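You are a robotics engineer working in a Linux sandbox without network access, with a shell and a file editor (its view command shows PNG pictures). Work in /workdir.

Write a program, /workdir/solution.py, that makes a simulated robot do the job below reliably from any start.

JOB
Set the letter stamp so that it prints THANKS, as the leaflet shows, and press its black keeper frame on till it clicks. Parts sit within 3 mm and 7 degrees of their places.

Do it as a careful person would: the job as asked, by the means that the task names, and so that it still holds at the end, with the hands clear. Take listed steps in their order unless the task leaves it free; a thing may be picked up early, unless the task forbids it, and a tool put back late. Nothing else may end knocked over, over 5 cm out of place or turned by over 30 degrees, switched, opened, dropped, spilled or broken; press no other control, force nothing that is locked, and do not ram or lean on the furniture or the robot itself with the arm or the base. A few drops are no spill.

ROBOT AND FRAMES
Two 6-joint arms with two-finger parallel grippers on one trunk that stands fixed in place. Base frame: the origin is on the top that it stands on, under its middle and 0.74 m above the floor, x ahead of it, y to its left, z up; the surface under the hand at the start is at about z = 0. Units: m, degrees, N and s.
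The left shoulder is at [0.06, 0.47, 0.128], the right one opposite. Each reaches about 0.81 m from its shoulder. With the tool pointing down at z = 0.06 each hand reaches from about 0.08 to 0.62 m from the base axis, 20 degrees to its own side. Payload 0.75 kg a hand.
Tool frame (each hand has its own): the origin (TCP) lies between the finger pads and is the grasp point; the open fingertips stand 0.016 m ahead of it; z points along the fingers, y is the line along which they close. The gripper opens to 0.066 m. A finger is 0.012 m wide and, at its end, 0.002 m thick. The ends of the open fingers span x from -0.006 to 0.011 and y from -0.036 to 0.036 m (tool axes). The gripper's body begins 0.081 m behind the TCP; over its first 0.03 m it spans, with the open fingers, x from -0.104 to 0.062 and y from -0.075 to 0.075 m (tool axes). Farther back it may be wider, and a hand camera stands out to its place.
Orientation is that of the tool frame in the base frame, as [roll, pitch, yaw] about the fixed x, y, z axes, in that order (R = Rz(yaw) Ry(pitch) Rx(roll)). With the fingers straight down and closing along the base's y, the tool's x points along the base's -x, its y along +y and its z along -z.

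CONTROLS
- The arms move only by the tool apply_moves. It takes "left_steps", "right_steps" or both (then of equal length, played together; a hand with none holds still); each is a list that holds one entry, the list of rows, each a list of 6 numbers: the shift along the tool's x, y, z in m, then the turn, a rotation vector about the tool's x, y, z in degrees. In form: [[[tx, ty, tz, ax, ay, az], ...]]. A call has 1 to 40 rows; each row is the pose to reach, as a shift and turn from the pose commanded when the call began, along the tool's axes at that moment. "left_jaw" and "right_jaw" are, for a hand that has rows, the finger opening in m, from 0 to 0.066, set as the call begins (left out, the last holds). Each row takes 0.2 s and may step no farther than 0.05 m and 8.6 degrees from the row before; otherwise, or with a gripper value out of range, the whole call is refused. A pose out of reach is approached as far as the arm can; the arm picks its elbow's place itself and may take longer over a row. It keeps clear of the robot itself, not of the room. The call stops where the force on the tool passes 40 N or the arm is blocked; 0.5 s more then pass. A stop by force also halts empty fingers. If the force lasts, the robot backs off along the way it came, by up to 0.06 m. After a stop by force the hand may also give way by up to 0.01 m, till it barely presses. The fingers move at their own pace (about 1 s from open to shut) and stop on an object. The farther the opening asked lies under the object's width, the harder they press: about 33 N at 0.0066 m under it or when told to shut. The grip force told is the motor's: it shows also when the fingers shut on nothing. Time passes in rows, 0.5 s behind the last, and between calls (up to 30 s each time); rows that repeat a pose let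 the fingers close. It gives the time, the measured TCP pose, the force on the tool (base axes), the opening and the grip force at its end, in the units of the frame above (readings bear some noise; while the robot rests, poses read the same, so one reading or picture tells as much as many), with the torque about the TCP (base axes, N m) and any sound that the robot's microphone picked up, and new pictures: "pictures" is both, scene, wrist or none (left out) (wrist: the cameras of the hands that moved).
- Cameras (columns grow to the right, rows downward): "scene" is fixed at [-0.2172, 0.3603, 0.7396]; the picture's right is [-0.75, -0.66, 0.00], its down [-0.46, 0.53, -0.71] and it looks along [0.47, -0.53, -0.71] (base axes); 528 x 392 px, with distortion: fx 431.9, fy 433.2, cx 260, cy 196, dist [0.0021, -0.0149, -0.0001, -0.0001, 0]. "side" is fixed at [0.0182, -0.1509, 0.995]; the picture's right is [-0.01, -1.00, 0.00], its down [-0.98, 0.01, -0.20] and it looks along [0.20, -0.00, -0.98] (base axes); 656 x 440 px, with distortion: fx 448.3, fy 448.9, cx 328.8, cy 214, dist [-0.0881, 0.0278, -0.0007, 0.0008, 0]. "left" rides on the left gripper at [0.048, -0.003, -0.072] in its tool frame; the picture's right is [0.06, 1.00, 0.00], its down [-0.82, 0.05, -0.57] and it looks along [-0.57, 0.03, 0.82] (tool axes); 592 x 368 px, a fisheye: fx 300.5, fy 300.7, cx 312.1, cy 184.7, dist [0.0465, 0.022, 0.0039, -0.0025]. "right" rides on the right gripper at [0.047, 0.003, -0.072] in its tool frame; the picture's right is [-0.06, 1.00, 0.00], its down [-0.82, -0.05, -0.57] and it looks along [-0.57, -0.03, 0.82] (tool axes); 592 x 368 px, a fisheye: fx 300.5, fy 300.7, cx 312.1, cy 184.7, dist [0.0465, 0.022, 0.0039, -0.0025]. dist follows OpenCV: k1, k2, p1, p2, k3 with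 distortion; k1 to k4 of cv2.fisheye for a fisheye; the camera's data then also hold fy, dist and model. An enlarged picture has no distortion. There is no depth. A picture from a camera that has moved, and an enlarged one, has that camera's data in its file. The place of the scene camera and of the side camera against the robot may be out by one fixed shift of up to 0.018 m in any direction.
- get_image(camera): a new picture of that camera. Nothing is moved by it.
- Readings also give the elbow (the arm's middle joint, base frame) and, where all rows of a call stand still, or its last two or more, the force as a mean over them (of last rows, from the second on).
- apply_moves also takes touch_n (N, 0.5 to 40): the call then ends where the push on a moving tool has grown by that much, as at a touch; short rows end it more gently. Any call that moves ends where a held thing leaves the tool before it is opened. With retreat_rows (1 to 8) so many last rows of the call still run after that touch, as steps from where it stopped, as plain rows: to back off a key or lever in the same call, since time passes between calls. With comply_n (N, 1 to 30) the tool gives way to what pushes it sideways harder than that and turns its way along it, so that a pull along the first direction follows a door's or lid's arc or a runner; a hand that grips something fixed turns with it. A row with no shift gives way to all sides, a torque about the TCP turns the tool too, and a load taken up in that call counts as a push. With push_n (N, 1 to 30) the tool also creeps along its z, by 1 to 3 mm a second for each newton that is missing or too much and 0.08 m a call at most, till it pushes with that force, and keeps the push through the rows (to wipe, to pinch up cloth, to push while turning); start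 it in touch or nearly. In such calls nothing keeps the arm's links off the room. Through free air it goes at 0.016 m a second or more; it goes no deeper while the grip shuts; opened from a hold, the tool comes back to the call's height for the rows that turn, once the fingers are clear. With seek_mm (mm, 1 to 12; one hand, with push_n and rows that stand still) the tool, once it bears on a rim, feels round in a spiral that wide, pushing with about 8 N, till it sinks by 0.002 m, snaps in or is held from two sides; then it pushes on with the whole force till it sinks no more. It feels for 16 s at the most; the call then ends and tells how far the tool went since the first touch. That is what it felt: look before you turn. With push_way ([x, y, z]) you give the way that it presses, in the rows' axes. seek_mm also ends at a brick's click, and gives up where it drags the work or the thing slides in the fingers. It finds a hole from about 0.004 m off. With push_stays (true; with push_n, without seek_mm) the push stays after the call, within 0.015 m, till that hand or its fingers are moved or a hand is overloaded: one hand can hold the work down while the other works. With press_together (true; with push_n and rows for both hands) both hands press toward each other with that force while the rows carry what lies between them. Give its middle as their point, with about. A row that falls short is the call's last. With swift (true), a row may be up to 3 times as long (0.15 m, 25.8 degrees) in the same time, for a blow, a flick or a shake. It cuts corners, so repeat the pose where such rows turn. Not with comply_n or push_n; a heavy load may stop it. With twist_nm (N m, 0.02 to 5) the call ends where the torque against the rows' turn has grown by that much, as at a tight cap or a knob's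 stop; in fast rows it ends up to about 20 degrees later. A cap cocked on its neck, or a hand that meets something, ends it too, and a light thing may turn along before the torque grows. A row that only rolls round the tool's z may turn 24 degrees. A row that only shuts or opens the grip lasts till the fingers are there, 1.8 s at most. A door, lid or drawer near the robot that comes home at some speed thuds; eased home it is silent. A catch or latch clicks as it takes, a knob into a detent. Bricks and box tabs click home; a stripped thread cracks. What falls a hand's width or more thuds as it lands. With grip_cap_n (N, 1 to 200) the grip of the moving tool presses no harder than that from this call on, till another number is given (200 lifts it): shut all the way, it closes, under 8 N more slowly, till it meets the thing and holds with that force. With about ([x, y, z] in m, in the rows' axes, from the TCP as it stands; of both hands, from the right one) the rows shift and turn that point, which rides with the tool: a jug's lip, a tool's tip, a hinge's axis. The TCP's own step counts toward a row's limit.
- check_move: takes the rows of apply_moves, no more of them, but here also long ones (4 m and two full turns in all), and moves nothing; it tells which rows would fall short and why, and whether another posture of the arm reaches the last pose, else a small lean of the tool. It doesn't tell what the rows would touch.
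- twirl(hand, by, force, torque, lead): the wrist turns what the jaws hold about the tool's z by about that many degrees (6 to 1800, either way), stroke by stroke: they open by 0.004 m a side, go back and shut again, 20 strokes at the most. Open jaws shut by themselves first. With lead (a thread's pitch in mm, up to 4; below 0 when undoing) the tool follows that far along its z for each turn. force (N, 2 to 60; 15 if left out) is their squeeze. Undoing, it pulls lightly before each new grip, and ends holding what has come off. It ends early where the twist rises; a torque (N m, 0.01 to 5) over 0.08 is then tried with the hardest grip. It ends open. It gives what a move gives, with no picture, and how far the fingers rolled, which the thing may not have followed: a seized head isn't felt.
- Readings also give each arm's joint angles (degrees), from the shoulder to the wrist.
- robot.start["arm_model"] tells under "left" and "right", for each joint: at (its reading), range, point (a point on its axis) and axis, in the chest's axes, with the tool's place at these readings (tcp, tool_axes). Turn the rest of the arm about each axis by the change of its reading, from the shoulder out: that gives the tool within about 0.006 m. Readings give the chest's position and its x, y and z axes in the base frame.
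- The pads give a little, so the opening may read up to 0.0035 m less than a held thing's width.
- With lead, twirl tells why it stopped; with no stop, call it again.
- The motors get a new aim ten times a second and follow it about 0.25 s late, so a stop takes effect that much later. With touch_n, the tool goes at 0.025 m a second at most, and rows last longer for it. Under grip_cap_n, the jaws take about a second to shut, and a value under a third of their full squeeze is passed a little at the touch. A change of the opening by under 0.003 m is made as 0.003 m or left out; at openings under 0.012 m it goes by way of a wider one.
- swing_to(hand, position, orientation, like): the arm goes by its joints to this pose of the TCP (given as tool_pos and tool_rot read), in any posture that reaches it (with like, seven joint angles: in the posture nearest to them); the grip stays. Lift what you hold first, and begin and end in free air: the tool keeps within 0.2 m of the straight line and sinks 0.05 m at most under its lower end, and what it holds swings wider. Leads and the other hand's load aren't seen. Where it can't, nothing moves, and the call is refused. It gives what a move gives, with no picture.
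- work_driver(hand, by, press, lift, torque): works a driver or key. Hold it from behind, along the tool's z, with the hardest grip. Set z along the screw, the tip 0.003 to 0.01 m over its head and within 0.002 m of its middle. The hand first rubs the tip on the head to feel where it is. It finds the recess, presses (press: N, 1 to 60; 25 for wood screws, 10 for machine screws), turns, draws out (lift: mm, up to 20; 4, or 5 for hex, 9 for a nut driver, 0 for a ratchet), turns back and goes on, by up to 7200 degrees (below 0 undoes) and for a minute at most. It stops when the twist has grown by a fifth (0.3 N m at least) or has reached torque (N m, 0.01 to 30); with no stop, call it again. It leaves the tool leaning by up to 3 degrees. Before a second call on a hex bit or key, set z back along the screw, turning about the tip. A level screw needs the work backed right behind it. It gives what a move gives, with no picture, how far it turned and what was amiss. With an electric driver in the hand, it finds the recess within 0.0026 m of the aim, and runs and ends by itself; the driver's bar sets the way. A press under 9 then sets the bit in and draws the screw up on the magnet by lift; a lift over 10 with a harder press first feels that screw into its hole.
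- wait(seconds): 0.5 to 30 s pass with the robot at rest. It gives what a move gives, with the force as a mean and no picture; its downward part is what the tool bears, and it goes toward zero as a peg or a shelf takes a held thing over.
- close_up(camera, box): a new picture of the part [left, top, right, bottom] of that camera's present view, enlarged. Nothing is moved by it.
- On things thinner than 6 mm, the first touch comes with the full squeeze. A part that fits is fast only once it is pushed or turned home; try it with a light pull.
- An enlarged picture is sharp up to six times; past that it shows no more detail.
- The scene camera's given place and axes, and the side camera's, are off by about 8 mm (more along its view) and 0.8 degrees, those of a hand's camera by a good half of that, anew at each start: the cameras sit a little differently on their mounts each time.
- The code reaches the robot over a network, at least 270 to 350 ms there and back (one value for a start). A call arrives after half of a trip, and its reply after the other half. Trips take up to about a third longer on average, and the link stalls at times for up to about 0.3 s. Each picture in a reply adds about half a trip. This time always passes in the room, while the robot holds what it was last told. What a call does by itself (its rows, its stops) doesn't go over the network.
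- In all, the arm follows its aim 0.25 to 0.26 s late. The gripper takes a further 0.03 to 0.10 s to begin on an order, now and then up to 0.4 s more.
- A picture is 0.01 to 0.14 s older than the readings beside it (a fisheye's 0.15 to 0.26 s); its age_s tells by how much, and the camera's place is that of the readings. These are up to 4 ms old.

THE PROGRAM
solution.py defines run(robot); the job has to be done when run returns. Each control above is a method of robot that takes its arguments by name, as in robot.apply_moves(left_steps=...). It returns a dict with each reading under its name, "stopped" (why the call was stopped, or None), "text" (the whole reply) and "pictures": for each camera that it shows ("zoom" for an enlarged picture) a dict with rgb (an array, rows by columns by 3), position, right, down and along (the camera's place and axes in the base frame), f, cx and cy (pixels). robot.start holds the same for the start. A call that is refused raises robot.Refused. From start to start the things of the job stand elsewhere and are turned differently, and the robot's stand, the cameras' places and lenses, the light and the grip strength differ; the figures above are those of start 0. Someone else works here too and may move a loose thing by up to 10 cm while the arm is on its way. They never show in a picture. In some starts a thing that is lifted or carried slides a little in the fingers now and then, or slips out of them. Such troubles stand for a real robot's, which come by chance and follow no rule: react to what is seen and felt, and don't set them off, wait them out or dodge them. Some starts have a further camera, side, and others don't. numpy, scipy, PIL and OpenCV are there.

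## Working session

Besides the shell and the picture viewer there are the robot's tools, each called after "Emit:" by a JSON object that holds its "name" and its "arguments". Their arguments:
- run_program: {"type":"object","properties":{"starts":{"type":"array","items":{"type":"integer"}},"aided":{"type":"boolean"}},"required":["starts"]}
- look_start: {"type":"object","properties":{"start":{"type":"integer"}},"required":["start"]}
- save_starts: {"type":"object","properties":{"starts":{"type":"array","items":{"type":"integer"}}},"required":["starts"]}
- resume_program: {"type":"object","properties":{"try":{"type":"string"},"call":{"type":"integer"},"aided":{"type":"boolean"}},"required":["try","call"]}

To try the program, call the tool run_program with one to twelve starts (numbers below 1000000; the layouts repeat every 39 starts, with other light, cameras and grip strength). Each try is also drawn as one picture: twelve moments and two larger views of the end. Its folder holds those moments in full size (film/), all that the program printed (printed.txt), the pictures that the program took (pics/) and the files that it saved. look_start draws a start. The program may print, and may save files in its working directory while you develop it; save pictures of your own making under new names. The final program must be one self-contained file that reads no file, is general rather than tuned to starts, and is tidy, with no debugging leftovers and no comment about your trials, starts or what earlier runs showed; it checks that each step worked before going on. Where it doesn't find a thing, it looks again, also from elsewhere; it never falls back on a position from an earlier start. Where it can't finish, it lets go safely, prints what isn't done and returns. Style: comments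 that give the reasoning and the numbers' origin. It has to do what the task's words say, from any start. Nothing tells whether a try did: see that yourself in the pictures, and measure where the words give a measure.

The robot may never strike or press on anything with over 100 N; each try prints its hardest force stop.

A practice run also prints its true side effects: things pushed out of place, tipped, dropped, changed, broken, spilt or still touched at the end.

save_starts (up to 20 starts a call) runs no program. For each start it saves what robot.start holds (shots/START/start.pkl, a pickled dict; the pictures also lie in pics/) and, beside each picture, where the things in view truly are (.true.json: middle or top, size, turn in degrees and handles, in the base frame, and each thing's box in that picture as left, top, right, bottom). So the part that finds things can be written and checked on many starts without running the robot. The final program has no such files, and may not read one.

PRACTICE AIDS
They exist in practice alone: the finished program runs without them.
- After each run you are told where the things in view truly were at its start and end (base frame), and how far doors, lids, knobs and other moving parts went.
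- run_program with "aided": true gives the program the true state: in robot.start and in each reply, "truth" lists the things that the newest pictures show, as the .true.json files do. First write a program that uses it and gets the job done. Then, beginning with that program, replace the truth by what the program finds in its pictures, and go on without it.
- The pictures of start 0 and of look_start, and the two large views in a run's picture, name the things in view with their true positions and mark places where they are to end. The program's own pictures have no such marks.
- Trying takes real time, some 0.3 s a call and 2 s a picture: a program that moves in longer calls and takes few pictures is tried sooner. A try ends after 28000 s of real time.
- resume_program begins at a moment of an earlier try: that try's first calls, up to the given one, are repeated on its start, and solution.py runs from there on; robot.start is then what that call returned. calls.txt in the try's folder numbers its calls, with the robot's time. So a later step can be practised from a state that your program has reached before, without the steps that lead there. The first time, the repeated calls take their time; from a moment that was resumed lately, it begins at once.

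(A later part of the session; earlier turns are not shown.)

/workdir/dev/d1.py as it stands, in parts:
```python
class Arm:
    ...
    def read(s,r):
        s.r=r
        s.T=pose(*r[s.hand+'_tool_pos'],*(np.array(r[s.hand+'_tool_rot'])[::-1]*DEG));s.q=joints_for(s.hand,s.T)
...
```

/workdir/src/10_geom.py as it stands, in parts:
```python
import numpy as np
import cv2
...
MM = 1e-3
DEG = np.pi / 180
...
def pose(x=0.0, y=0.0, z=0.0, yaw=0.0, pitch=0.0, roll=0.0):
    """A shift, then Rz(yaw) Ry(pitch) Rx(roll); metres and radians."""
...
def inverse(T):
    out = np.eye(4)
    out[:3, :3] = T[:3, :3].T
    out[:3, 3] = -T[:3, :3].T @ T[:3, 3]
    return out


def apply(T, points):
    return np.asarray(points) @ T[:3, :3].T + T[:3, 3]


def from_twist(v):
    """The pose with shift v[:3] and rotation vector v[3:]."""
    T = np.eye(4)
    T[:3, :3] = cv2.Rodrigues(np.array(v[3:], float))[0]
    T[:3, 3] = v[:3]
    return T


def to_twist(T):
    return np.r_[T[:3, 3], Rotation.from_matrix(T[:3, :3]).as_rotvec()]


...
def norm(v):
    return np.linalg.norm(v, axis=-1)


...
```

Emit:
{"name": "run_program", "arguments": {"starts": [0,2,5,30,35,37], "aided": true}}

```text
start 0: the program ran to its end; ended at 1 s after 2 calls; force stops 0; side effects: none; picture: runs/011_start0/film.png
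truly, at the start (base frame, m): maple stamp mount middle [0.157, -0.146, 0.016], turned -6.0 degrees; red letter block middle [0.17, 0.239, 0.015], turned 51.0 degrees; orange letter block middle [0.335, -0.375, 0.015], turned 160.0 degrees; yellow letter block middle [0.292, 0.178, 0.015], turned 157.0 degrees; green letter block middle [0.253, 0.03, 0.015], turned -166.0 degrees; blue letter block middle [0.316, -0.274, 0.015], turned 2.0 degrees; purple letter block middle [0.42, -0.167, 0.015], turned 114.0 degrees; black keeper frame middle [0.36, -0.06, 0.015], turned -90.0 degrees; pink letter block middle [0.303, 0.14, 0.015], turned -90.0 degrees; teal letter block middle [0.303, -0.2, 0.015], turned -90.0 degrees; leaflet middle [0.595, -0.102, 0.133], turned -85.0 degrees; white ball finial middle [0.245, 0.322, 0.011], turned -90.0 degrees; treats chalkboard middle [0.375, 0.37, 0.072], turned -90.0 degrees; white ball finial middle [0.245, 0.38, 0.011], turned -90.0 degrees
truly, at the end (base frame, m): maple stamp mount middle [0.157, -0.146, 0.016], turned -6.0 degrees; red letter block middle [0.17, 0.239, 0.015], turned 51.0 degrees; orange letter block middle [0.335, -0.375, 0.015], turned 160.0 degrees; yellow letter block middle [0.292, 0.178, 0.015], turned 157.0 degrees; green letter block middle [0.253, 0.03, 0.015], turned -166.0 degrees; blue letter block middle [0.316, -0.274, 0.015], turned 2.0 degrees; purple letter block middle [0.42, -0.167, 0.015], turned 114.0 degrees; black keeper frame middle [0.36, -0.06, 0.015], turned -90.0 degrees; pink letter block middle [0.303, 0.14, 0.015], turned -90.0 degrees; teal letter block middle [0.303, -0.2, 0.015], turned -90.0 degrees; leaflet middle [0.595, -0.102, 0.133], turned -85.0 degrees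; white ball finial middle [0.245, 0.322, 0.011], turned -90.0 degrees; treats chalkboard middle [0.375, 0.37, 0.072], turned -90.0 degrees; white ball finial middle [0.245, 0.38, 0.011], turned -90.0 degrees
e "solution.py", line 169, in run
    try:_run(REC)
        ~~~~^^^^^
  File "solution.py", line 132, in run
    R=Arm(robot,'right');L=Arm(robot,'left');truth={}
                           ~~~^^^^^^^^^^^^^^
  File "solution.py", line 117, in __init__
    s.swing(raised(s.T,.02))
    ~~~~~~~^^^^^^^^^^^^^^^^^
  File "solution.py", line 122, in swing
    r=s.robot.swing_to(hand=s.hand,position=T[:3,3].tolist(),orientation=Rotation.from_matrix(T[:3,:3]).as_euler('xyz',degrees=True).tolist())
  File "solution.py", line 159, in f
    t=_time.process_time();r=getattr(s._r,n)(**kw);s.t+=_time.process_time()-t
                             ~~~~~~~~~~~~~~~^^^^^^
           ~~~~~~~~~~~~^^
Refused: it found no way there; nothing moved

start 2: the program ran to its end; ended at 53 s after 32 calls; force stops 0; side effects: none; picture: runs/011_start2/film.png
truly, at the start (base frame, m): maple stamp mount middle [0.102, -0.283, 0.016], turned 136.0 degrees; red letter block middle [0.234, -0.015, 0.015], turned -26.0 degrees; orange letter block middle [0.301, -0.244, 0.015], turned 178.0 degrees; yellow letter block middle [0.357, 0.128, 0.015], turned 6.0 degrees; green letter block middle [0.278, -0.116, 0.015], turned -88.0 degrees; blue letter block middle [0.213, -0.087, 0.015], turned 114.0 degrees; purple letter block middle [0.122, -0.153, 0.015], turned 96.0 degrees; black keeper frame middle [0.36, -0.06, 0.015], turned -90.0 degrees; treats chalkboard middle [0.375, 0.37, 0.072], turned -90.0 degrees; terrazzo sign foot middle [0.28, 0.54, 0.016],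 turned -90.0 degrees; white ball finial middle [0.245, 0.38, 0.011], turned -90.0 degrees; leaflet middle [0.594, 0.63, 0.133], turned -90.0 degrees; white ball finial middle [0.245, 0.322, 0.011], turned -90.0 degrees; grooved post middle [0.317, 0.725, 0.08], turned 0.0 degrees; grooved post middle [0.253, 0.725, 0.08], turned 0.0 degrees; teal letter block middle [0.303, -0.2, 0.015], turned -90.0 degrees
truly, at the end (base frame, m): maple stamp mount middle [0.102, -0.283, 0.016], turned 136.0 degrees; red letter block middle [0.234, -0.015, 0.015], turned -26.0 degrees; orange letter block middle [0.301, -0.244, 0.015], turned 178.0 degrees; yellow letter block middle [0.357, 0.128, 0.015], turned 6.0 degrees; green letter block middle [0.278, -0.116, 0.015], turned -88.0 degrees; blue letter block middle [0.213, -0.087, 0.015], turned 114.0 degrees; purple letter block middle [0.122, -0.153, 0.015], turned 96.0 degrees; black keeper frame middle [0.36, -0.06, 0.015], turned -90.0 degrees; treats chalkboard middle [0.375, 0.37, 0.072], turned -90.0 degrees; teal letter block middle [0.303, -0.2, 0.015], turned -90.0 degrees; white ball finial middle [0.245, 0.38, 0.011], turned -90.0 degrees; white ball finial middle [0.245, 0.322, 0.011], turned -90.0 degrees; terrazzo sign foot middle [0.28, 0.54, 0.016], turned -90.0 degrees; pink letter block middle [0.303, 0.14, 0.015], turned -90.0 degrees; grooved post middle [0.253, 0.725, 0.08], turned 0.0 degrees; grooved post middle [0.317, 0.725, 0.08], turned 0.0 degrees
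['stopped', 'text', 'taken', 'truth', 'pictures']

start 5: the program ran to its end; ended at 52 s after 32 calls; force stops 0; side effects: none; picture: runs/011_start5/film.png
truly, at the start (base frame, m): maple stamp mount middle [0.154, 0.076, 0.016], turned 48.0 degrees; red letter block middle [0.045, 0.109, 0.015], turned -108.0 degrees; orange letter block middle [0.154, -0.119, 0.015], turned -165.0 degrees; yellow letter block middle [0.257, 0.085, 0.015], turned -107.0 degrees; green letter block middle [0.224, -0.297, 0.015], turned 142.0 degrees; blue letter block middle [0.122, -0.229, 0.015], turned -150.0 degrees; purple letter block middle [0.236, -0.096, 0.015], turned 171.0 degrees; black keeper frame middle [0.31, -0.06, 0.015], turned -90.0 degrees; pink letter block middle [0.253, 0.14, 0.015], turned -90.0 degrees; leaflet middle [0.509, -0.049, 0.133], turned -77.0 degrees; teal letter block middle [0.253, -0.2, 0.015], turned -90.0 degrees; white ball finial middle [0.195, 0.322, 0.011], turned -90.0 degrees; treats chalkboard middle [0.325, 0.37, 0.072], turned -90.0 degrees; white ball finial middle [0.195, 0.38, 0.011], turned -90.0 degrees
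truly, at the end (base frame, m): maple stamp mount middle [0.154, 0.076, 0.016], turned 48.0 degrees; red letter block middle [0.045, 0.109, 0.015], turned -108.0 degrees; orange letter block middle [0.154, -0.119, 0.015], turned -165.0 degrees; yellow letter block middle [0.257, 0.085, 0.015], turned -107.0 degrees; green letter block middle [0.224, -0.297, 0.015], turned 142.0 degrees; blue letter block middle [0.122, -0.229, 0.015], turned -150.0 degrees; purple letter block middle [0.236, -0.096, 0.015], turned 171.0 degrees; black keeper frame middle [0.31, -0.06, 0.015], turned -90.0 degrees; treats chalkboard middle [0.325, 0.37, 0.072], turned -90.0 degrees; teal letter block middle [0.253, -0.2, 0.015], turned -90.0 degrees; white ball finial middle [0.195, 0.38, 0.011], turned -90.0 degrees; white ball finial middle [0.195, 0.322, 0.011], turned -90.0 degrees; terrazzo sign foot middle [0.23, 0.54, 0.016], turned -90.0 degrees; pink letter block middle [0.253, 0.14, 0.015], turned -90.0 degrees; grooved post middle [0.267, 0.725, 0.08], turned 0.0 degrees; grooved post middle [0.203, 0.725, 0.08], turned 0.0 degrees
['stopped', 'text', 'taken', 'truth', 'pictures']

start 30: the program ran to its end; ended at 2 s after 2 calls; force stops 0; side effects: none; picture: runs/011_start30/film.png
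truly, at the start (base frame, m): maple stamp mount middle [0.38, -0.189, 0.016], turned -96.0 degrees; red letter block middle [0.053, -0.071, 0.015], turned 160.0 degrees; orange letter block middle [0.249, -0.117, 0.015], turned 94.0 degrees; yellow letter block middle [0.204, -0.176, 0.015], turned -45.0 degrees; green letter block middle [0.167, -0.082, 0.015], turned 114.0 degrees; blue letter block middle [0.178, -0.256, 0.015], turned -60.0 degrees; purple letter block middle [0.293, -0.008, 0.015], turned 105.0 degrees; black keeper frame middle [0.31, -0.16, 0.015], turned -90.0 degrees; pink letter block middle [0.253, 0.04, 0.015], turned -90.0 degrees; leaflet middle [0.532, -0.119, 0.133], turned -91.0 degrees; teal letter block middle [0.253, -0.3, 0.015], turned -90.0 degrees; treats chalkboard middle [0.325, 0.27, 0.072], turned -90.0 degrees; white ball finial middle [0.195, 0.222, 0.011], turned -90.0 degrees; white ball finial middle [0.195, 0.28, 0.011], turned -90.0 degrees
truly, at the end (base frame, m): maple stamp mount middle [0.38, -0.189, 0.016], turned -96.0 degrees; red letter block middle [0.053, -0.071, 0.015], turned 160.0 degrees; orange letter block middle [0.249, -0.117, 0.015], turned 94.0 degrees; yellow letter block middle [0.204, -0.176, 0.015], turned -45.0 degrees; green letter block middle [0.167, -0.082, 0.015], turned 114.0 degrees; blue letter block middle [0.178, -0.256, 0.015], turned -60.0 degrees; purple letter block middle [0.293, -0.008, 0.015], turned 105.0 degrees; black keeper frame middle [0.31, -0.16, 0.015], turned -90.0 degrees; pink letter block middle [0.253, 0.04, 0.015], turned -90.0 degrees; leaflet middle [0.532, -0.119, 0.133], turned -91.0 degrees; treats chalkboard middle [0.325, 0.27, 0.072], turned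 -90.0 degrees; white ball finial middle [0.195, 0.222, 0.011], turned -90.0 degrees; teal letter block middle [0.253, -0.3, 0.015], turned -90.0 degrees; white ball finial middle [0.195, 0.28, 0.011], turned -90.0 degrees
e "solution.py", line 169, in run
    try:_run(REC)
        ~~~~^^^^^
  File "solution.py", line 132, in run
    R=Arm(robot,'right');L=Arm(robot,'left');truth={}
                           ~~~^^^^^^^^^^^^^^
  File "solution.py", line 117, in __init__
    s.swing(raised(s.T,.02))
    ~~~~~~~^^^^^^^^^^^^^^^^^
  File "solution.py", line 122, in swing
    r=s.robot.swing_to(hand=s.hand,position=T[:3,3].tolist(),orientation=Rotation.from_matrix(T[:3,:3]).as_euler('xyz',degrees=True).tolist())
  File "solution.py", line 159, in f
    t=_time.process_time();r=getattr(s._r,n)(**kw);s.t+=_time.process_time()-t
                             ~~~~~~~~~~~~~~~^^^^^^
           ~~~~~~~~~~~~^^
Refused: it found no way there; nothing moved

start 35: the program ran to its end; ended at 54 s after 32 calls; force stops 0; side effects: none; picture: runs/011_start35/film.png
truly, at the start (base frame, m): maple stamp mount middle [0.159, 0.169, 0.016], turned 86.0 degrees; red letter block middle [0.11, -0.112, 0.015], turned -16.0 degrees; orange letter block middle [0.182, -0.157, 0.015], turned -135.0 degrees; yellow letter block middle [0.244, 0.095, 0.015], turned 125.0 degrees; green letter block middle [0.118, -0.056, 0.015], turned 82.0 degrees; blue letter block middle [0.238, -0.377, 0.015], turned 148.0 degrees; purple letter block middle [0.374, -0.134, 0.015], turned -56.0 degrees; black keeper frame middle [0.31, -0.06, 0.015], turned -90.0 degrees; pink letter block middle [0.253, 0.14, 0.015], turned -90.0 degrees; teal letter block middle [0.253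, -0.2, 0.015], turned -90.0 degrees; treats chalkboard middle [0.325, 0.37, 0.072], turned -90.0 degrees; leaflet middle [0.547, -0.024, 0.133], turned -87.0 degrees; white ball finial middle [0.195, 0.322, 0.011], turned -90.0 degrees; white ball finial middle [0.195, 0.38, 0.011], turned -90.0 degrees; terrazzo sign foot middle [0.23, 0.54, 0.016], turned -90.0 degrees
truly, at the end (base frame, m): maple stamp mount middle [0.159, 0.169, 0.016], turned 86.0 degrees; red letter block middle [0.11, -0.112, 0.015], turned -16.0 degrees; orange letter block middle [0.182, -0.157, 0.015], turned -135.0 degrees; yellow letter block middle [0.244, 0.095, 0.015], turned 125.0 degrees; green letter block middle [0.118, -0.056, 0.015], turned 82.0 degrees; blue letter block middle [0.238, -0.377, 0.015], turned 148.0 degrees; purple letter block middle [0.374, -0.134, 0.015], turned -56.0 degrees; black keeper frame middle [0.31, -0.06, 0.015], turned -90.0 degrees; treats chalkboard middle [0.325, 0.37, 0.072], turned -90.0 degrees; teal letter block middle [0.253, -0.2, 0.015], turned -90.0 degrees; white ball finial middle [0.195, 0.38, 0.011], turned -90.0 degrees; white ball finial middle [0.195, 0.322, 0.011], turned -90.0 degrees; terrazzo sign foot middle [0.23, 0.54, 0.016], turned -90.0 degrees; pink letter block middle [0.253, 0.14, 0.015], turned -90.0 degrees; grooved post middle [0.267, 0.725, 0.08], turned 0.0 degrees; grooved post middle [0.203, 0.725, 0.08], turned 0.0 degrees
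['stopped', 'text', 'taken', 'truth', 'pictures']

start 37: the program ran to its end; ended at 54 s after 32 calls; force stops 0; side effects: none; picture: runs/011_start37/film.png
truly, at the start (base frame, m): maple stamp mount middle [0.192, 0.032, 0.016], turned -162.0 degrees; red letter block middle [0.333, 0.261, 0.015], turned 68.0 degrees; orange letter block middle [0.351, -0.182, 0.015], turned 107.0 degrees; yellow letter block middle [0.278, -0.094, 0.015], turned 130.0 degrees; green letter block middle [0.391, -0.244, 0.015], turned -115.0 degrees; blue letter block middle [0.249, -0.31, 0.015], turned -77.0 degrees; purple letter block middle [0.238, -0.221, 0.015], turned 78.0 degrees; black keeper frame middle [0.36, -0.06, 0.015], turned -90.0 degrees; treats chalkboard middle [0.375, 0.37, 0.072], turned -90.0 degrees; terrazzo sign foot middle [0.28, 0.54, 0.016], turned -90.0 degrees; white ball finial middle [0.245, 0.38, 0.011], turned -90.0 degrees; leaflet middle [0.594, 0.63, 0.133], turned -90.0 degrees; teal letter block middle [0.303, -0.2, 0.015], turned -90.0 degrees; grooved post middle [0.317, 0.725, 0.08], turned 0.0 degrees; white ball finial middle [0.245, 0.322, 0.011], turned -90.0 degrees; grooved post middle [0.253, 0.725, 0.08], turned 0.0 degrees
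truly, at the end (base frame, m): maple stamp mount middle [0.192, 0.032, 0.016], turned -162.0 degrees; red letter block middle [0.333, 0.261, 0.015], turned 68.0 degrees; orange letter block middle [0.351, -0.182, 0.015], turned 107.0 degrees; yellow letter block middle [0.278, -0.094, 0.015], turned 130.0 degrees; green letter block middle [0.391, -0.244, 0.015], turned -115.0 degrees; blue letter block middle [0.249, -0.31, 0.015], turned -77.0 degrees; purple letter block middle [0.238, -0.221, 0.015], turned 78.0 degrees; black keeper frame middle [0.36, -0.06, 0.015], turned -90.0 degrees; teal letter block middle [0.303, -0.2, 0.015], turned -90.0 degrees; treats chalkboard middle [0.375, 0.37, 0.072], turned -90.0 degrees; white ball finial middle [0.245, 0.38, 0.011], turned -90.0 degrees; white ball finial middle [0.245, 0.322, 0.011], turned -90.0 degrees; terrazzo sign foot middle [0.28, 0.54, 0.016], turned -90.0 degrees; leaflet middle [0.604, -0.144, 0.133], turned -89.0 degrees; pink letter block middle [0.303, 0.14, 0.015], turned -90.0 degrees; grooved post middle [0.253, 0.725, 0.08], turned 0.0 degrees
['stopped', 'text', 'taken', 'truth', 'pictures']
```

```bash
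cd /workdir; cat > dev/logs.py <<'E'
import pickle,cv2,numpy as np,glob
def load(run):
    st,calls=pickle.load(open(glob.glob(f'/workdir/runs/*{run}')[-1]+'/calls.pkl','rb'))
    for n,kw,r in calls:
        for p in r['pictures'].values():p['rgb']=cv2.imdecode(p['rgb'],1)
    return st,calls
def shots(run):
    st,calls=load(run);last=st;out=[]
    for i,(n,kw,r) in enumerate(calls):
        if 'right_tool_pos' in r:last=r
        for k,p in r['pictures'].items():out.append(dict(hand=kw.get('camera',k),pic=p,read=last,truth=r.get('truth'),zoom=k=='zoom',call=i+1))
    return out
def tile(ims,n,w=None):
    ims=[cv2.resize(i,None,fx=w/i.shape[1],fy=w/i.shape[1],interpolation=cv2.INTER_AREA) if w else i for i in ims]
    h=max(i.shape[0] for i in ims);W=max(i.shape[1] for i in ims)
    ims=[np.pad(i,((0,h-i.shape[0]),(0,W-i.shape[1]),(0,0))) for i in ims]
    while len(ims)%n:ims.append(ims[0]*0)
    return np.vstack([np.hstack(ims[k:k+n]) for k in range(0,len(ims),n)])
def save(im,name='m1'):cv2.imwrite(f'/workdir/dev/{name}.png',np.ascontiguousarray(im[...,::-1]))
E
cat > dev/t.py <<'E'
from logs import *
S=shots('011_start37');save(tile([s['pic']['rgb'] for s in S[:7]]+[s['pic']['rgb'] for s in shots('011_start5')[3:5]],3))
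Z=[]
for r in (2,5,35,37):Z+=[s['pic']['rgb'] for s in shots(f'011_start{r}') if s['zoom']]
save(tile(Z,4,300),'m2')
E
cd dev; python t.py
```

```text
(no output)
```

View /workdir/dev/m1.png

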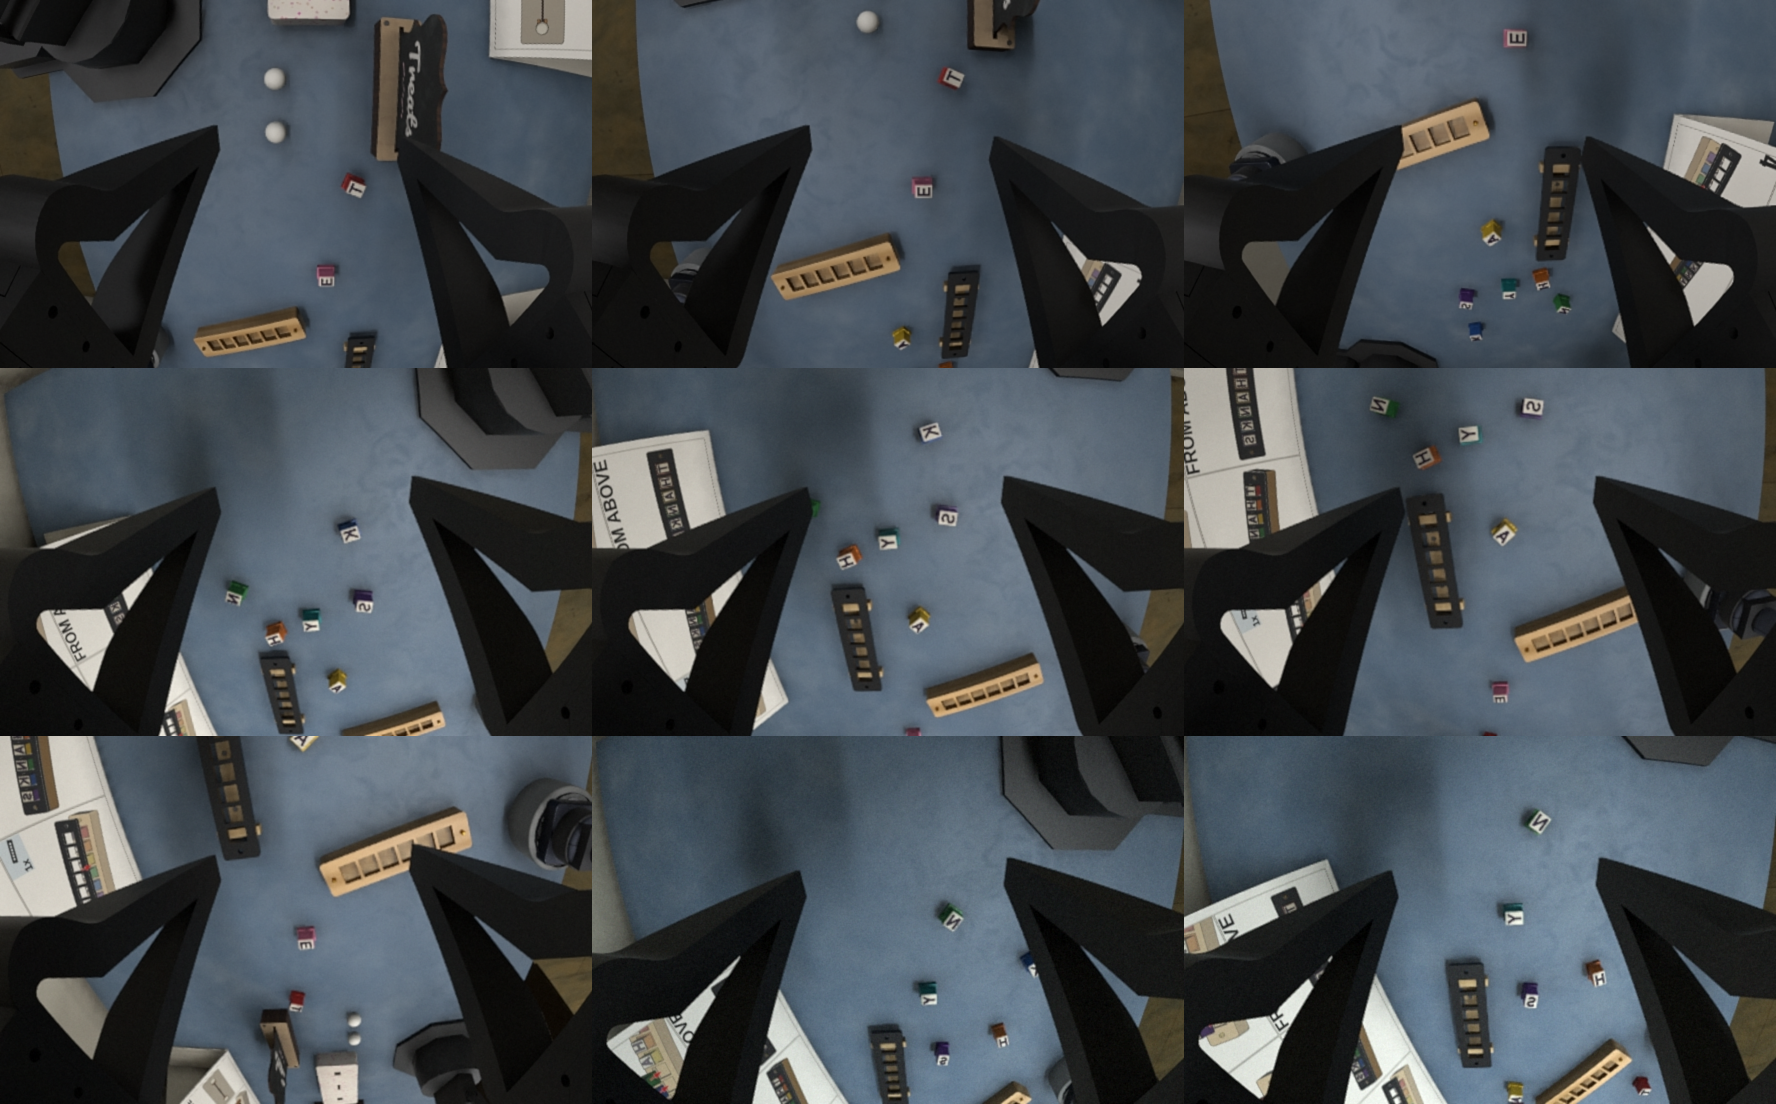

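View /workdir/dev/m2.png

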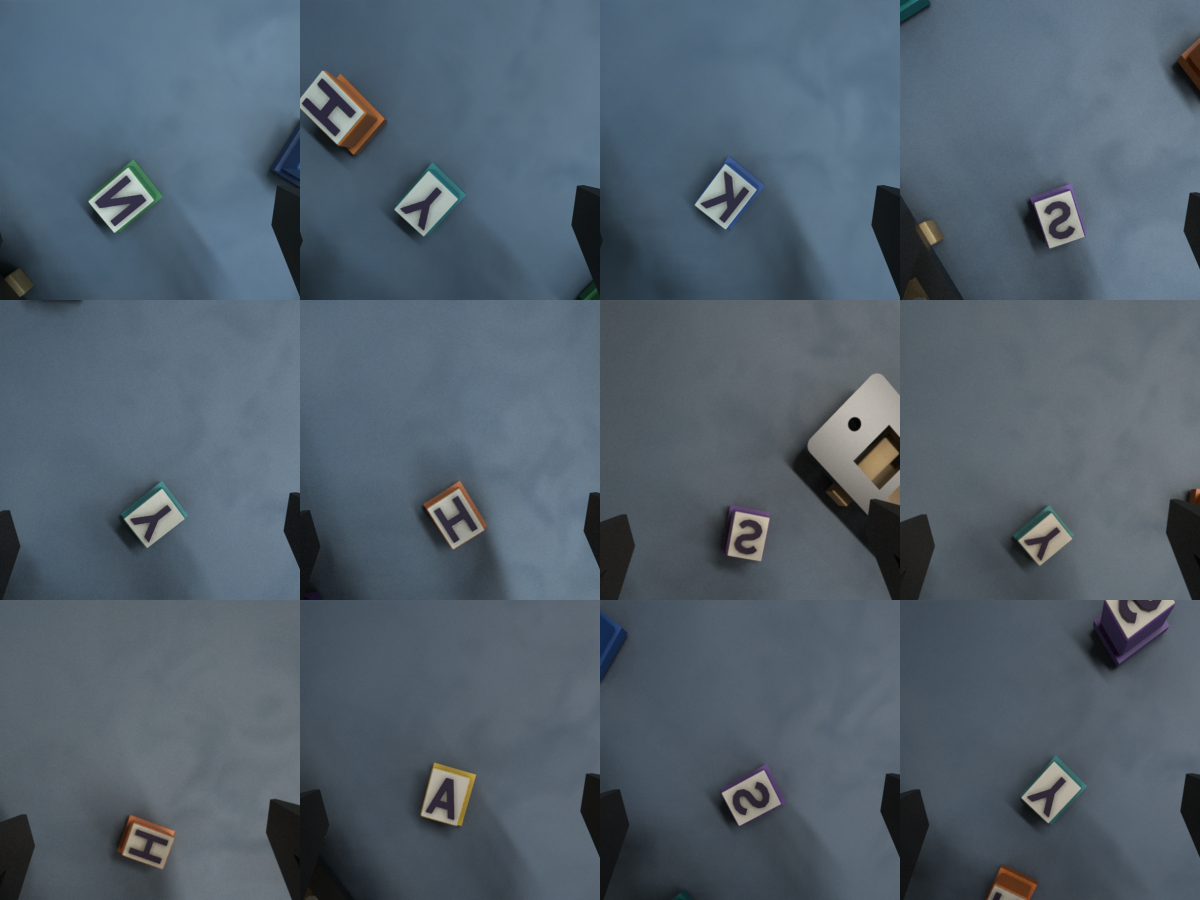

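```bash
cd /workdir; cat > src/30_sight.py <<'E'


# ---------------------------------------------------------------- fitting a shape to a picture

class View:
    """A picture of a hand camera. Plain pictures are fisheye and enlarged ones pinhole;
    both have the camera's own axes: x right, y down, z along."""

    def __init__(self, hand, picture, joints, width):
        self.hand, self.lens, self.joints, self.width = hand, picture, joints, width
        self.rgb = picture["rgb"].astype(np.float32)
        self.smooth = cv2.GaussianBlur(self.rgb, (0, 0), 0.8)

    def project(self, points):
        lens, depth = self.lens, np.maximum(points[..., 2], 1e-4)
        scale = 1 / depth
        if lens.get("model") == "fisheye":
            off = np.maximum(norm(points[..., :2]), 1e-9)
            angle = np.arctan2(off, depth)
            scale = angle * np.polyval(np.r_[lens["dist"][::-1], 1], angle ** 2) / off
        return points[..., :2] * scale[..., None] * [lens["f"], lens.get("fy", lens["f"])] + [lens["cx"], lens["cy"]]

    def contains(self, pixels, margin=1):
        return ((pixels > margin) & (pixels < np.array(self.rgb.shape[1::-1]) - 1 - margin)).all(-1)

    def sample(self, image, pixels):
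        return cv2.remap(image, pixels.astype(np.float32), None, cv2.INTER_LINEAR, borderMode=cv2.BORDER_REPLICATE)


def hidden(points, scene):
    """Which points (camera frame) lie behind a solid of the scene, a list of (shape, pose)."""
    out = np.zeros(len(points), bool)
    for shape, T in scene:
        eye = inverse(T)[:3, 3]
        rays = points @ T[:3, :3]
        for planes in shape.solids:
            rate = planes[:, :3] @ rays.T
            share = -(planes[:, :3] @ eye + planes[:, 3])[:, None] / np.where(rate == 0, 1e-12, rate)
            enters = np.where(rate < 0, share, 0).max(0)
            leaves = np.where(rate < 0, 1, share).min(0)
            out |= enters < np.minimum(leaves, 1)
    return out


class Outline:
    """The edges of a shape that show in a view when it has the pose T in the camera's frame."""

    def __init__(self, view, shape, T, scene):
        points, along, outward = (shape.edges[:, k:k + 3] for k in (0, 3, 6))
        here = apply(T, points)
        pixels = view.project(here)
        shown = view.contains(pixels, 4) & ~hidden(here, [(shape, T)])
        for way in (-1, 1):      # an edge right beside another thing's outline would be mistaken for it
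            shown &= ~hidden(apply(T, points + way * 0.8 * MM * (outward + along)), scene)
        points, along, outward, here = points[shown], along[shown], outward[shown], here[shown]
        self.view, self.pixels, self.contrast = view, pixels[shown], shape.edges[shown, 9]
        # How a point's picture moves as the point moves along the shape's axes.
        flow = np.stack([view.project(here + 1e-5 * axis) - self.pixels for axis in T[:3, :3].T], -1) / 1e-5
        self.along = np.einsum("nij,nj->ni", flow, along)
        self.along /= norm(self.along)[:, None] + 1e-9
        self.across = self.along[:, ::-1] * [1, -1]
        gain = np.einsum("ni,nij->nj", self.across, flow)
        side = np.where((gain * outward).sum(1) < 0, -1, 1)[:, None]
        self.across, gain = self.across * side, gain * side
        self.slope = np.c_[gain, np.cross(points, gain)]      # pixels outward for a twist of the shape
        self.scale = view.lens["f"] / norm(T[:3, 3])          # pixels a metre

    def strengths(self, reach):
        """Colour change a pixel across each edge, every half pixel from -reach to reach."""
        steps = np.arange(-2 * reach - 1, 2 * reach + 2)[None, :, None] / 2
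        line = self.pixels[:, None] + steps * self.across[:, None]
        colours = np.mean([self.view.sample(self.view.smooth, line + k * self.along[:, None]) for k in (-2, 0, 2)], 0)
        change = colours[:, 2:] - colours[:, :-2]
        return norm(change) * (self.contrast[:, None] * change.sum(2) <= 0)

    def offsets(self, reach):
        """How far outward the picture's edge lies from each predicted one; nan where there is none."""
        strength = self.strengths(reach)
        steps = np.arange(-2 * reach, 2 * reach + 1) / 2
        peak = np.zeros_like(strength)
        peak[:, 1:-1] = (strength[:, 1:-1] >= np.maximum(strength[:, :-2], strength[:, 2:])) * strength[:, 1:-1]
        best = np.clip((np.sqrt(peak) * np.exp(-0.5 * (steps / reach) ** 2)).argmax(1), 1, len(steps) - 2)
        rows = np.arange(len(best))
        before, top, after = (strength[rows, best + k] for k in (-1, 0, 1))
        found = peak[rows, best] > FAINTEST_EDGE
        return np.where(found, steps[best] + 0.25 * (before - after) / np.minimum(before - 2 * top + after, -1e-6), np.nan)


FAINTEST_EDGE = 2.5      # grey levels a pixel; the grain reaches about 2 after smoothing


def best_guess(outline, spread):
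    """The twist, drawn from the covariance spread, that lays most edges on strong ones."""
    draws = np.random.default_rng(0).standard_normal((6000, 6)) @ np.linalg.cholesky(spread + 1e-12 * np.eye(6)).T
    reach = int(np.clip(3.5 * (draws[:200] @ outline.slope.T).std(0).max(), 3, 90))
    strength = np.sqrt(np.minimum(outline.strengths(reach), 30))
    best, rows = np.zeros(6), np.arange(len(strength))
    for twists, blur in ((1.3 * draws, reach / 8), (0.3 * draws[:1500], reach / 25), (0.1 * draws[:500], 0)):
        merit = cv2.GaussianBlur(strength, (0, 0), sigmaX=blur + 0.5, sigmaY=0.01)
        columns = np.rint(2 * ((best + twists) @ outline.slope.T + reach)).astype(int)
        best = best + twists[merit[rows, np.clip(columns, 0, 4 * reach)].sum(1).argmax()]
    return best


Fit = namedtuple("Fit", "pose information pull surprise share count")


def align(view, shape, expected, spread, scene, guess=None):
    """Lay a shape's edges on the picture's. Its pose in the camera's frame is expected with
    the covariance spread; a guess is where a search has just shown it. None if too little shows."""
    T = expected if guess is None else guess
    outline = Outline(view, shape, T, scene)
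    if len(outline.pixels) < 12:
        return None
    T = T @ from_twist(best_guess(outline, spread if guess is None else GUESS_SPREAD))
    prior = np.linalg.inv(spread + 1e-12 * np.eye(6))
    for millimetres in (1.2, 0.7, 0.4):
        outline = Outline(view, shape, T, scene)
        if len(outline.pixels) < 12:
            return None
        offsets = outline.offsets(int(np.ceil(1.5 + millimetres * MM * outline.scale)))
        found = np.isfinite(offsets)
        slope, offsets = outline.slope[found], offsets[found]
        noise = np.hypot(0.4, 0.15 * MM * outline.scale)
        away, step = to_twist(inverse(expected) @ T), np.zeros(6)
        for lenience in (3, 2, 1, 1):
            # Neighbouring points share their errors, so each counts for a third.
            weights = 1 / (3 * noise ** 2 + 3 * ((offsets - slope @ step) / lenience) ** 2)
            information = slope.T @ (slope * weights[:, None])
            step = np.linalg.solve(information + prior, slope.T @ (weights * offsets) - prior @ away)
        T = T @ from_twist(step)
    away = to_twist(inverse(expected) @ T)
    count = int((abs(offsets - slope @ step) < 2 * noise).sum())
    return Fit(T, information, prior @ away, away @ prior @ away, count / len(found), count)


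def spread_of(shift, height, tilt, turn):
    """Covariance of a twist from its standard deviations, in millimetres and degrees."""
    return np.diag(np.array([shift * MM, shift * MM, height * MM, tilt * DEG, tilt * DEG, turn * DEG]) ** 2)


GUESS_SPREAD = spread_of(1.5, 0, 0, 2.5)
E
cat > src/20_shapes.py <<'E'


# ---------------------------------------------------------------- shapes (given in millimetres)

class Shape:
    """A thing in its own frame: points along its edges, and convex solids that hide what is behind."""

    def __init__(self):
        self.edges = np.zeros((0, 10))      # point, way along, way outward, contrast
        self.solids = []                    # the planes of each
        self.corners = np.zeros((0, 3))

    def line(self, start, end, outward, contrast=0, gap=3.0):
        """contrast is 1 where the thing is brighter than what lies outward, -1 if darker, 0 if either."""
        start, way = np.array(start, float), np.subtract(end, start)
        count = max(2, int(round(norm(way) / gap)))
        points = (start + (np.arange(count)[:, None] + 0.5) / count * way) * MM
        rest = np.r_[way / norm(way), np.divide(outward, norm(outward)), contrast]
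        self.edges = np.vstack([self.edges, np.c_[points, np.tile(rest, (count, 1))]])

    def rim(self, x, length, width, z, contrast=0, corner=0.5, hole=False, gap=3.0):
        """A level rectangle round (x, 0), without its rounded corners."""
        a, b, out = length / 2, width / 2, -1 if hole else 1
        for s in (-1, 1):
            self.line((x - a + corner, s * b, z), (x + a - corner, s * b, z), (0, s * out, 0), contrast, gap)
            self.line((x + s * a, corner - b, z), (x + s * a, b - corner, z), (s * out, 0, 0), contrast, gap)

    def solid(self, corners):
        corners = np.array(corners) * MM
        planes = np.unique(ConvexHull(corners).equations.round(7), axis=0)
        self.solids.append(planes + [0, 0, 0, 0.05 * MM])      # a hair smaller, so its own edges show
        self.corners = np.vstack([self.corners, corners])

    def box(self, x, y, length, width, bottom, top):
        self.solid([(x + a * length / 2, y + b * width / 2, z) for a in (-1, 1) for b in (-1, 1) for z in (bottom, top)])


# All sizes were measured in enlarged pictures. A block's letter has its top toward +y.
PLATE_TOP, BLOCK_TOP = 28.4 * MM, 30 * MM
MOUNT_TOP, POCKET_DEPTH, PIN_TOP = 25 * MM, 9 * MM, 31 * MM
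KEEPER_REST, KEEPER_THICKNESS = 12 * MM, 6 * MM
POCKETS = np.array([55, 33, 11, -11, -33, -55])


def block_shape():
    shape = Shape()
    shape.rim(0, 14, 18, 28.2, contrast=1, gap=1.5)
    for z in (2.6, 9):
        shape.rim(0, 18, 22, z, gap=2)
    for a in (-1, 1):
        for b in (-1, 1):
            shape.line((9 * a, 11 * b, 3), (9 * a, 11 * b, 8.6), (a, b, 0), gap=2)
    shape.box(0, 0, 18, 22, 2.6, 9)
    shape.box(0, 0, 15, 19, 0, 27.6)
    shape.box(0, 0, 14, 18, 27.6, 28.2)
    return shape


def mount_shape():
    shape = Shape()
    shape.rim(0, 166, 42, 25, contrast=1, corner=6, gap=4)
    shape.rim(0, 166, 42, 0, corner=6, gap=8)
    for x in POCKETS:
        shape.rim(x, 18.6, 22.6, 25, contrast=1, hole=True)
    shape.box(0, 0, 166, 42, 0, 25)
    return shape


def keeper_shape():
    shape = Shape()
    for z in (0, 6):
        shape.rim(0, 166, 42, z, corner=6, gap=5)
        for x in POCKETS:
            shape.rim(x, 17, 21, z, hole=True, gap=4)
    for s in (-1, 1):
        shape.box(0, s * 15.75, 166, 10.5, 0, 6)
        shape.box(s * 73.25, 0, 19.5, 42, 0, 6)
    for x in POCKETS[1:] + 11:
        shape.box(x, 0, 5, 42, 0, 6)
    return shape


BLOCK, MOUNT, KEEPER = block_shape(), mount_shape(), keeper_shape()
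E
sed -i 's/^import numpy as np$/from collections import namedtuple\n\nimport cv2\nimport numpy as np\nfrom scipy.spatial import ConvexHull/; 0,/^import cv2$/{/^import cv2$/d}' src/10_geom.py; head -9 src/10_geom.py
```

```text
from collections import namedtuple

import cv2
import numpy as np
from scipy.spatial import ConvexHull
from scipy.spatial.transform import Rotation

MM = 1e-3
DEG = np.pi / 180
```

```bash
cd /workdir; cat > dev/core.py <<'E'
import glob
for f in sorted(glob.glob('/workdir/src/[1-6]*.py')):exec(compile(open(f).read(),f,'exec'))
np.set_printoptions(linewidth=200,precision=2,suppress=True,sign=' ')
def draw(view,shape,T,scene=(),im=None,k=2,col=(0,255,0)):
    if im is None:im=cv2.resize((255*(view.rgb/255)**.7).astype(np.uint8),None,fx=k,fy=k,interpolation=cv2.INTER_CUBIC)
    for u in Outline(view,shape,T,scene).pixels:cv2.circle(im,tuple(int(v) for v in ((u+.5)*k-.5)*8),8,col,-1,cv2.LINE_AA,3)
    return im
E
cat > dev/fing.py <<'E'
from core import *
from logs import save,tile
import pickle
from scipy.optimize import least_squares
def camera(hand):
    s=1 if hand=='right' else -1
    al=np.array([-.574,-.0345*s,.818]);r=np.array([-.06*s,.998,0]);al/=norm(al);r-=al*(r@al);r/=norm(r)
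    T=np.eye(4);T[:3,:3]=np.c_[r,np.cross(al,r),al];T[:3,3]=[.0475,.0025*s,-.0715];return T
def ray(pic,u):
    m=(np.array(u,float)-[pic['cx'],pic['cy']])/[pic['f'],pic['fy']];d=norm(m);t=d
    for _ in range(9):t=d/np.polyval(np.r_[pic['dist'][::-1],1],t*t)
    return np.r_[m/d*np.sin(t),np.cos(t)]
if __name__=='__main__':
    L=pickle.load(open('../runs/008_start13/log.pkl','rb'));p=L[48]['pic'];C=pose(.0046,.0057,-.0051)@camera('right')
    for u,y in (((199,144),-33),((208,171),-33),((156,340),-33),((393,133),33),((392,159),33),((462,360),33)):
        d=C[:3,:3]@ray(p,u);print(u,(C[:3,3]+d*(y*MM-C[1,3])/d[1])*1e3,(C[:3,3]+d*(.016-C[2,3])/d[2])*1e3)
    # features on the left finger at 66 and 19 mm
    for name,a,b in (('knuckle top',(0,221),(65,221)),('ridge end',(50,220),(115,222)),('hole top',(180,188),None)):
        if b is None:continue
        d1=C[:3,:3]@ray(p,a);d2=C[:3,:3]@ray(p,b);s=np.linalg.lstsq(np.c_[d1,-d2],[0,-.0235,0],rcond=None)[0];print(name,(C[:3,3]+d1*s[0])*1e3)
    ims=[cv2.resize((255*(L[i]['pic']['rgb'][100:368]/255.)**.5).astype(np.uint8),None,fx=2,fy=2) for i in (51,52)]
    save(np.vstack(ims))
E
cd dev; python fing.py
```

```text
(199, 144) [  9.59 -33.    11.4 ] [  7.37 -35.15  16.  ]
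(208, 171) [ -2.13 -33.    12.58] [ -4.21 -34.58  16.  ]
(156, 340) [-11.03 -33.   -47.99] [-152.22 -125.14   16.  ]
(393, 133) [  8.02  33.    14.3 ] [  7.2   33.46  16.  ]
(392, 159) [-1.25 33.   12.66] [-3.24 33.93 16.  ]
(462, 360) [ -3.39  33.   -57.  ] [-210.03  125.36   16.  ]
knuckle top [ 21.61 -66.   -41.57]
ridge end [ 12.31 -64.53 -30.33]
```

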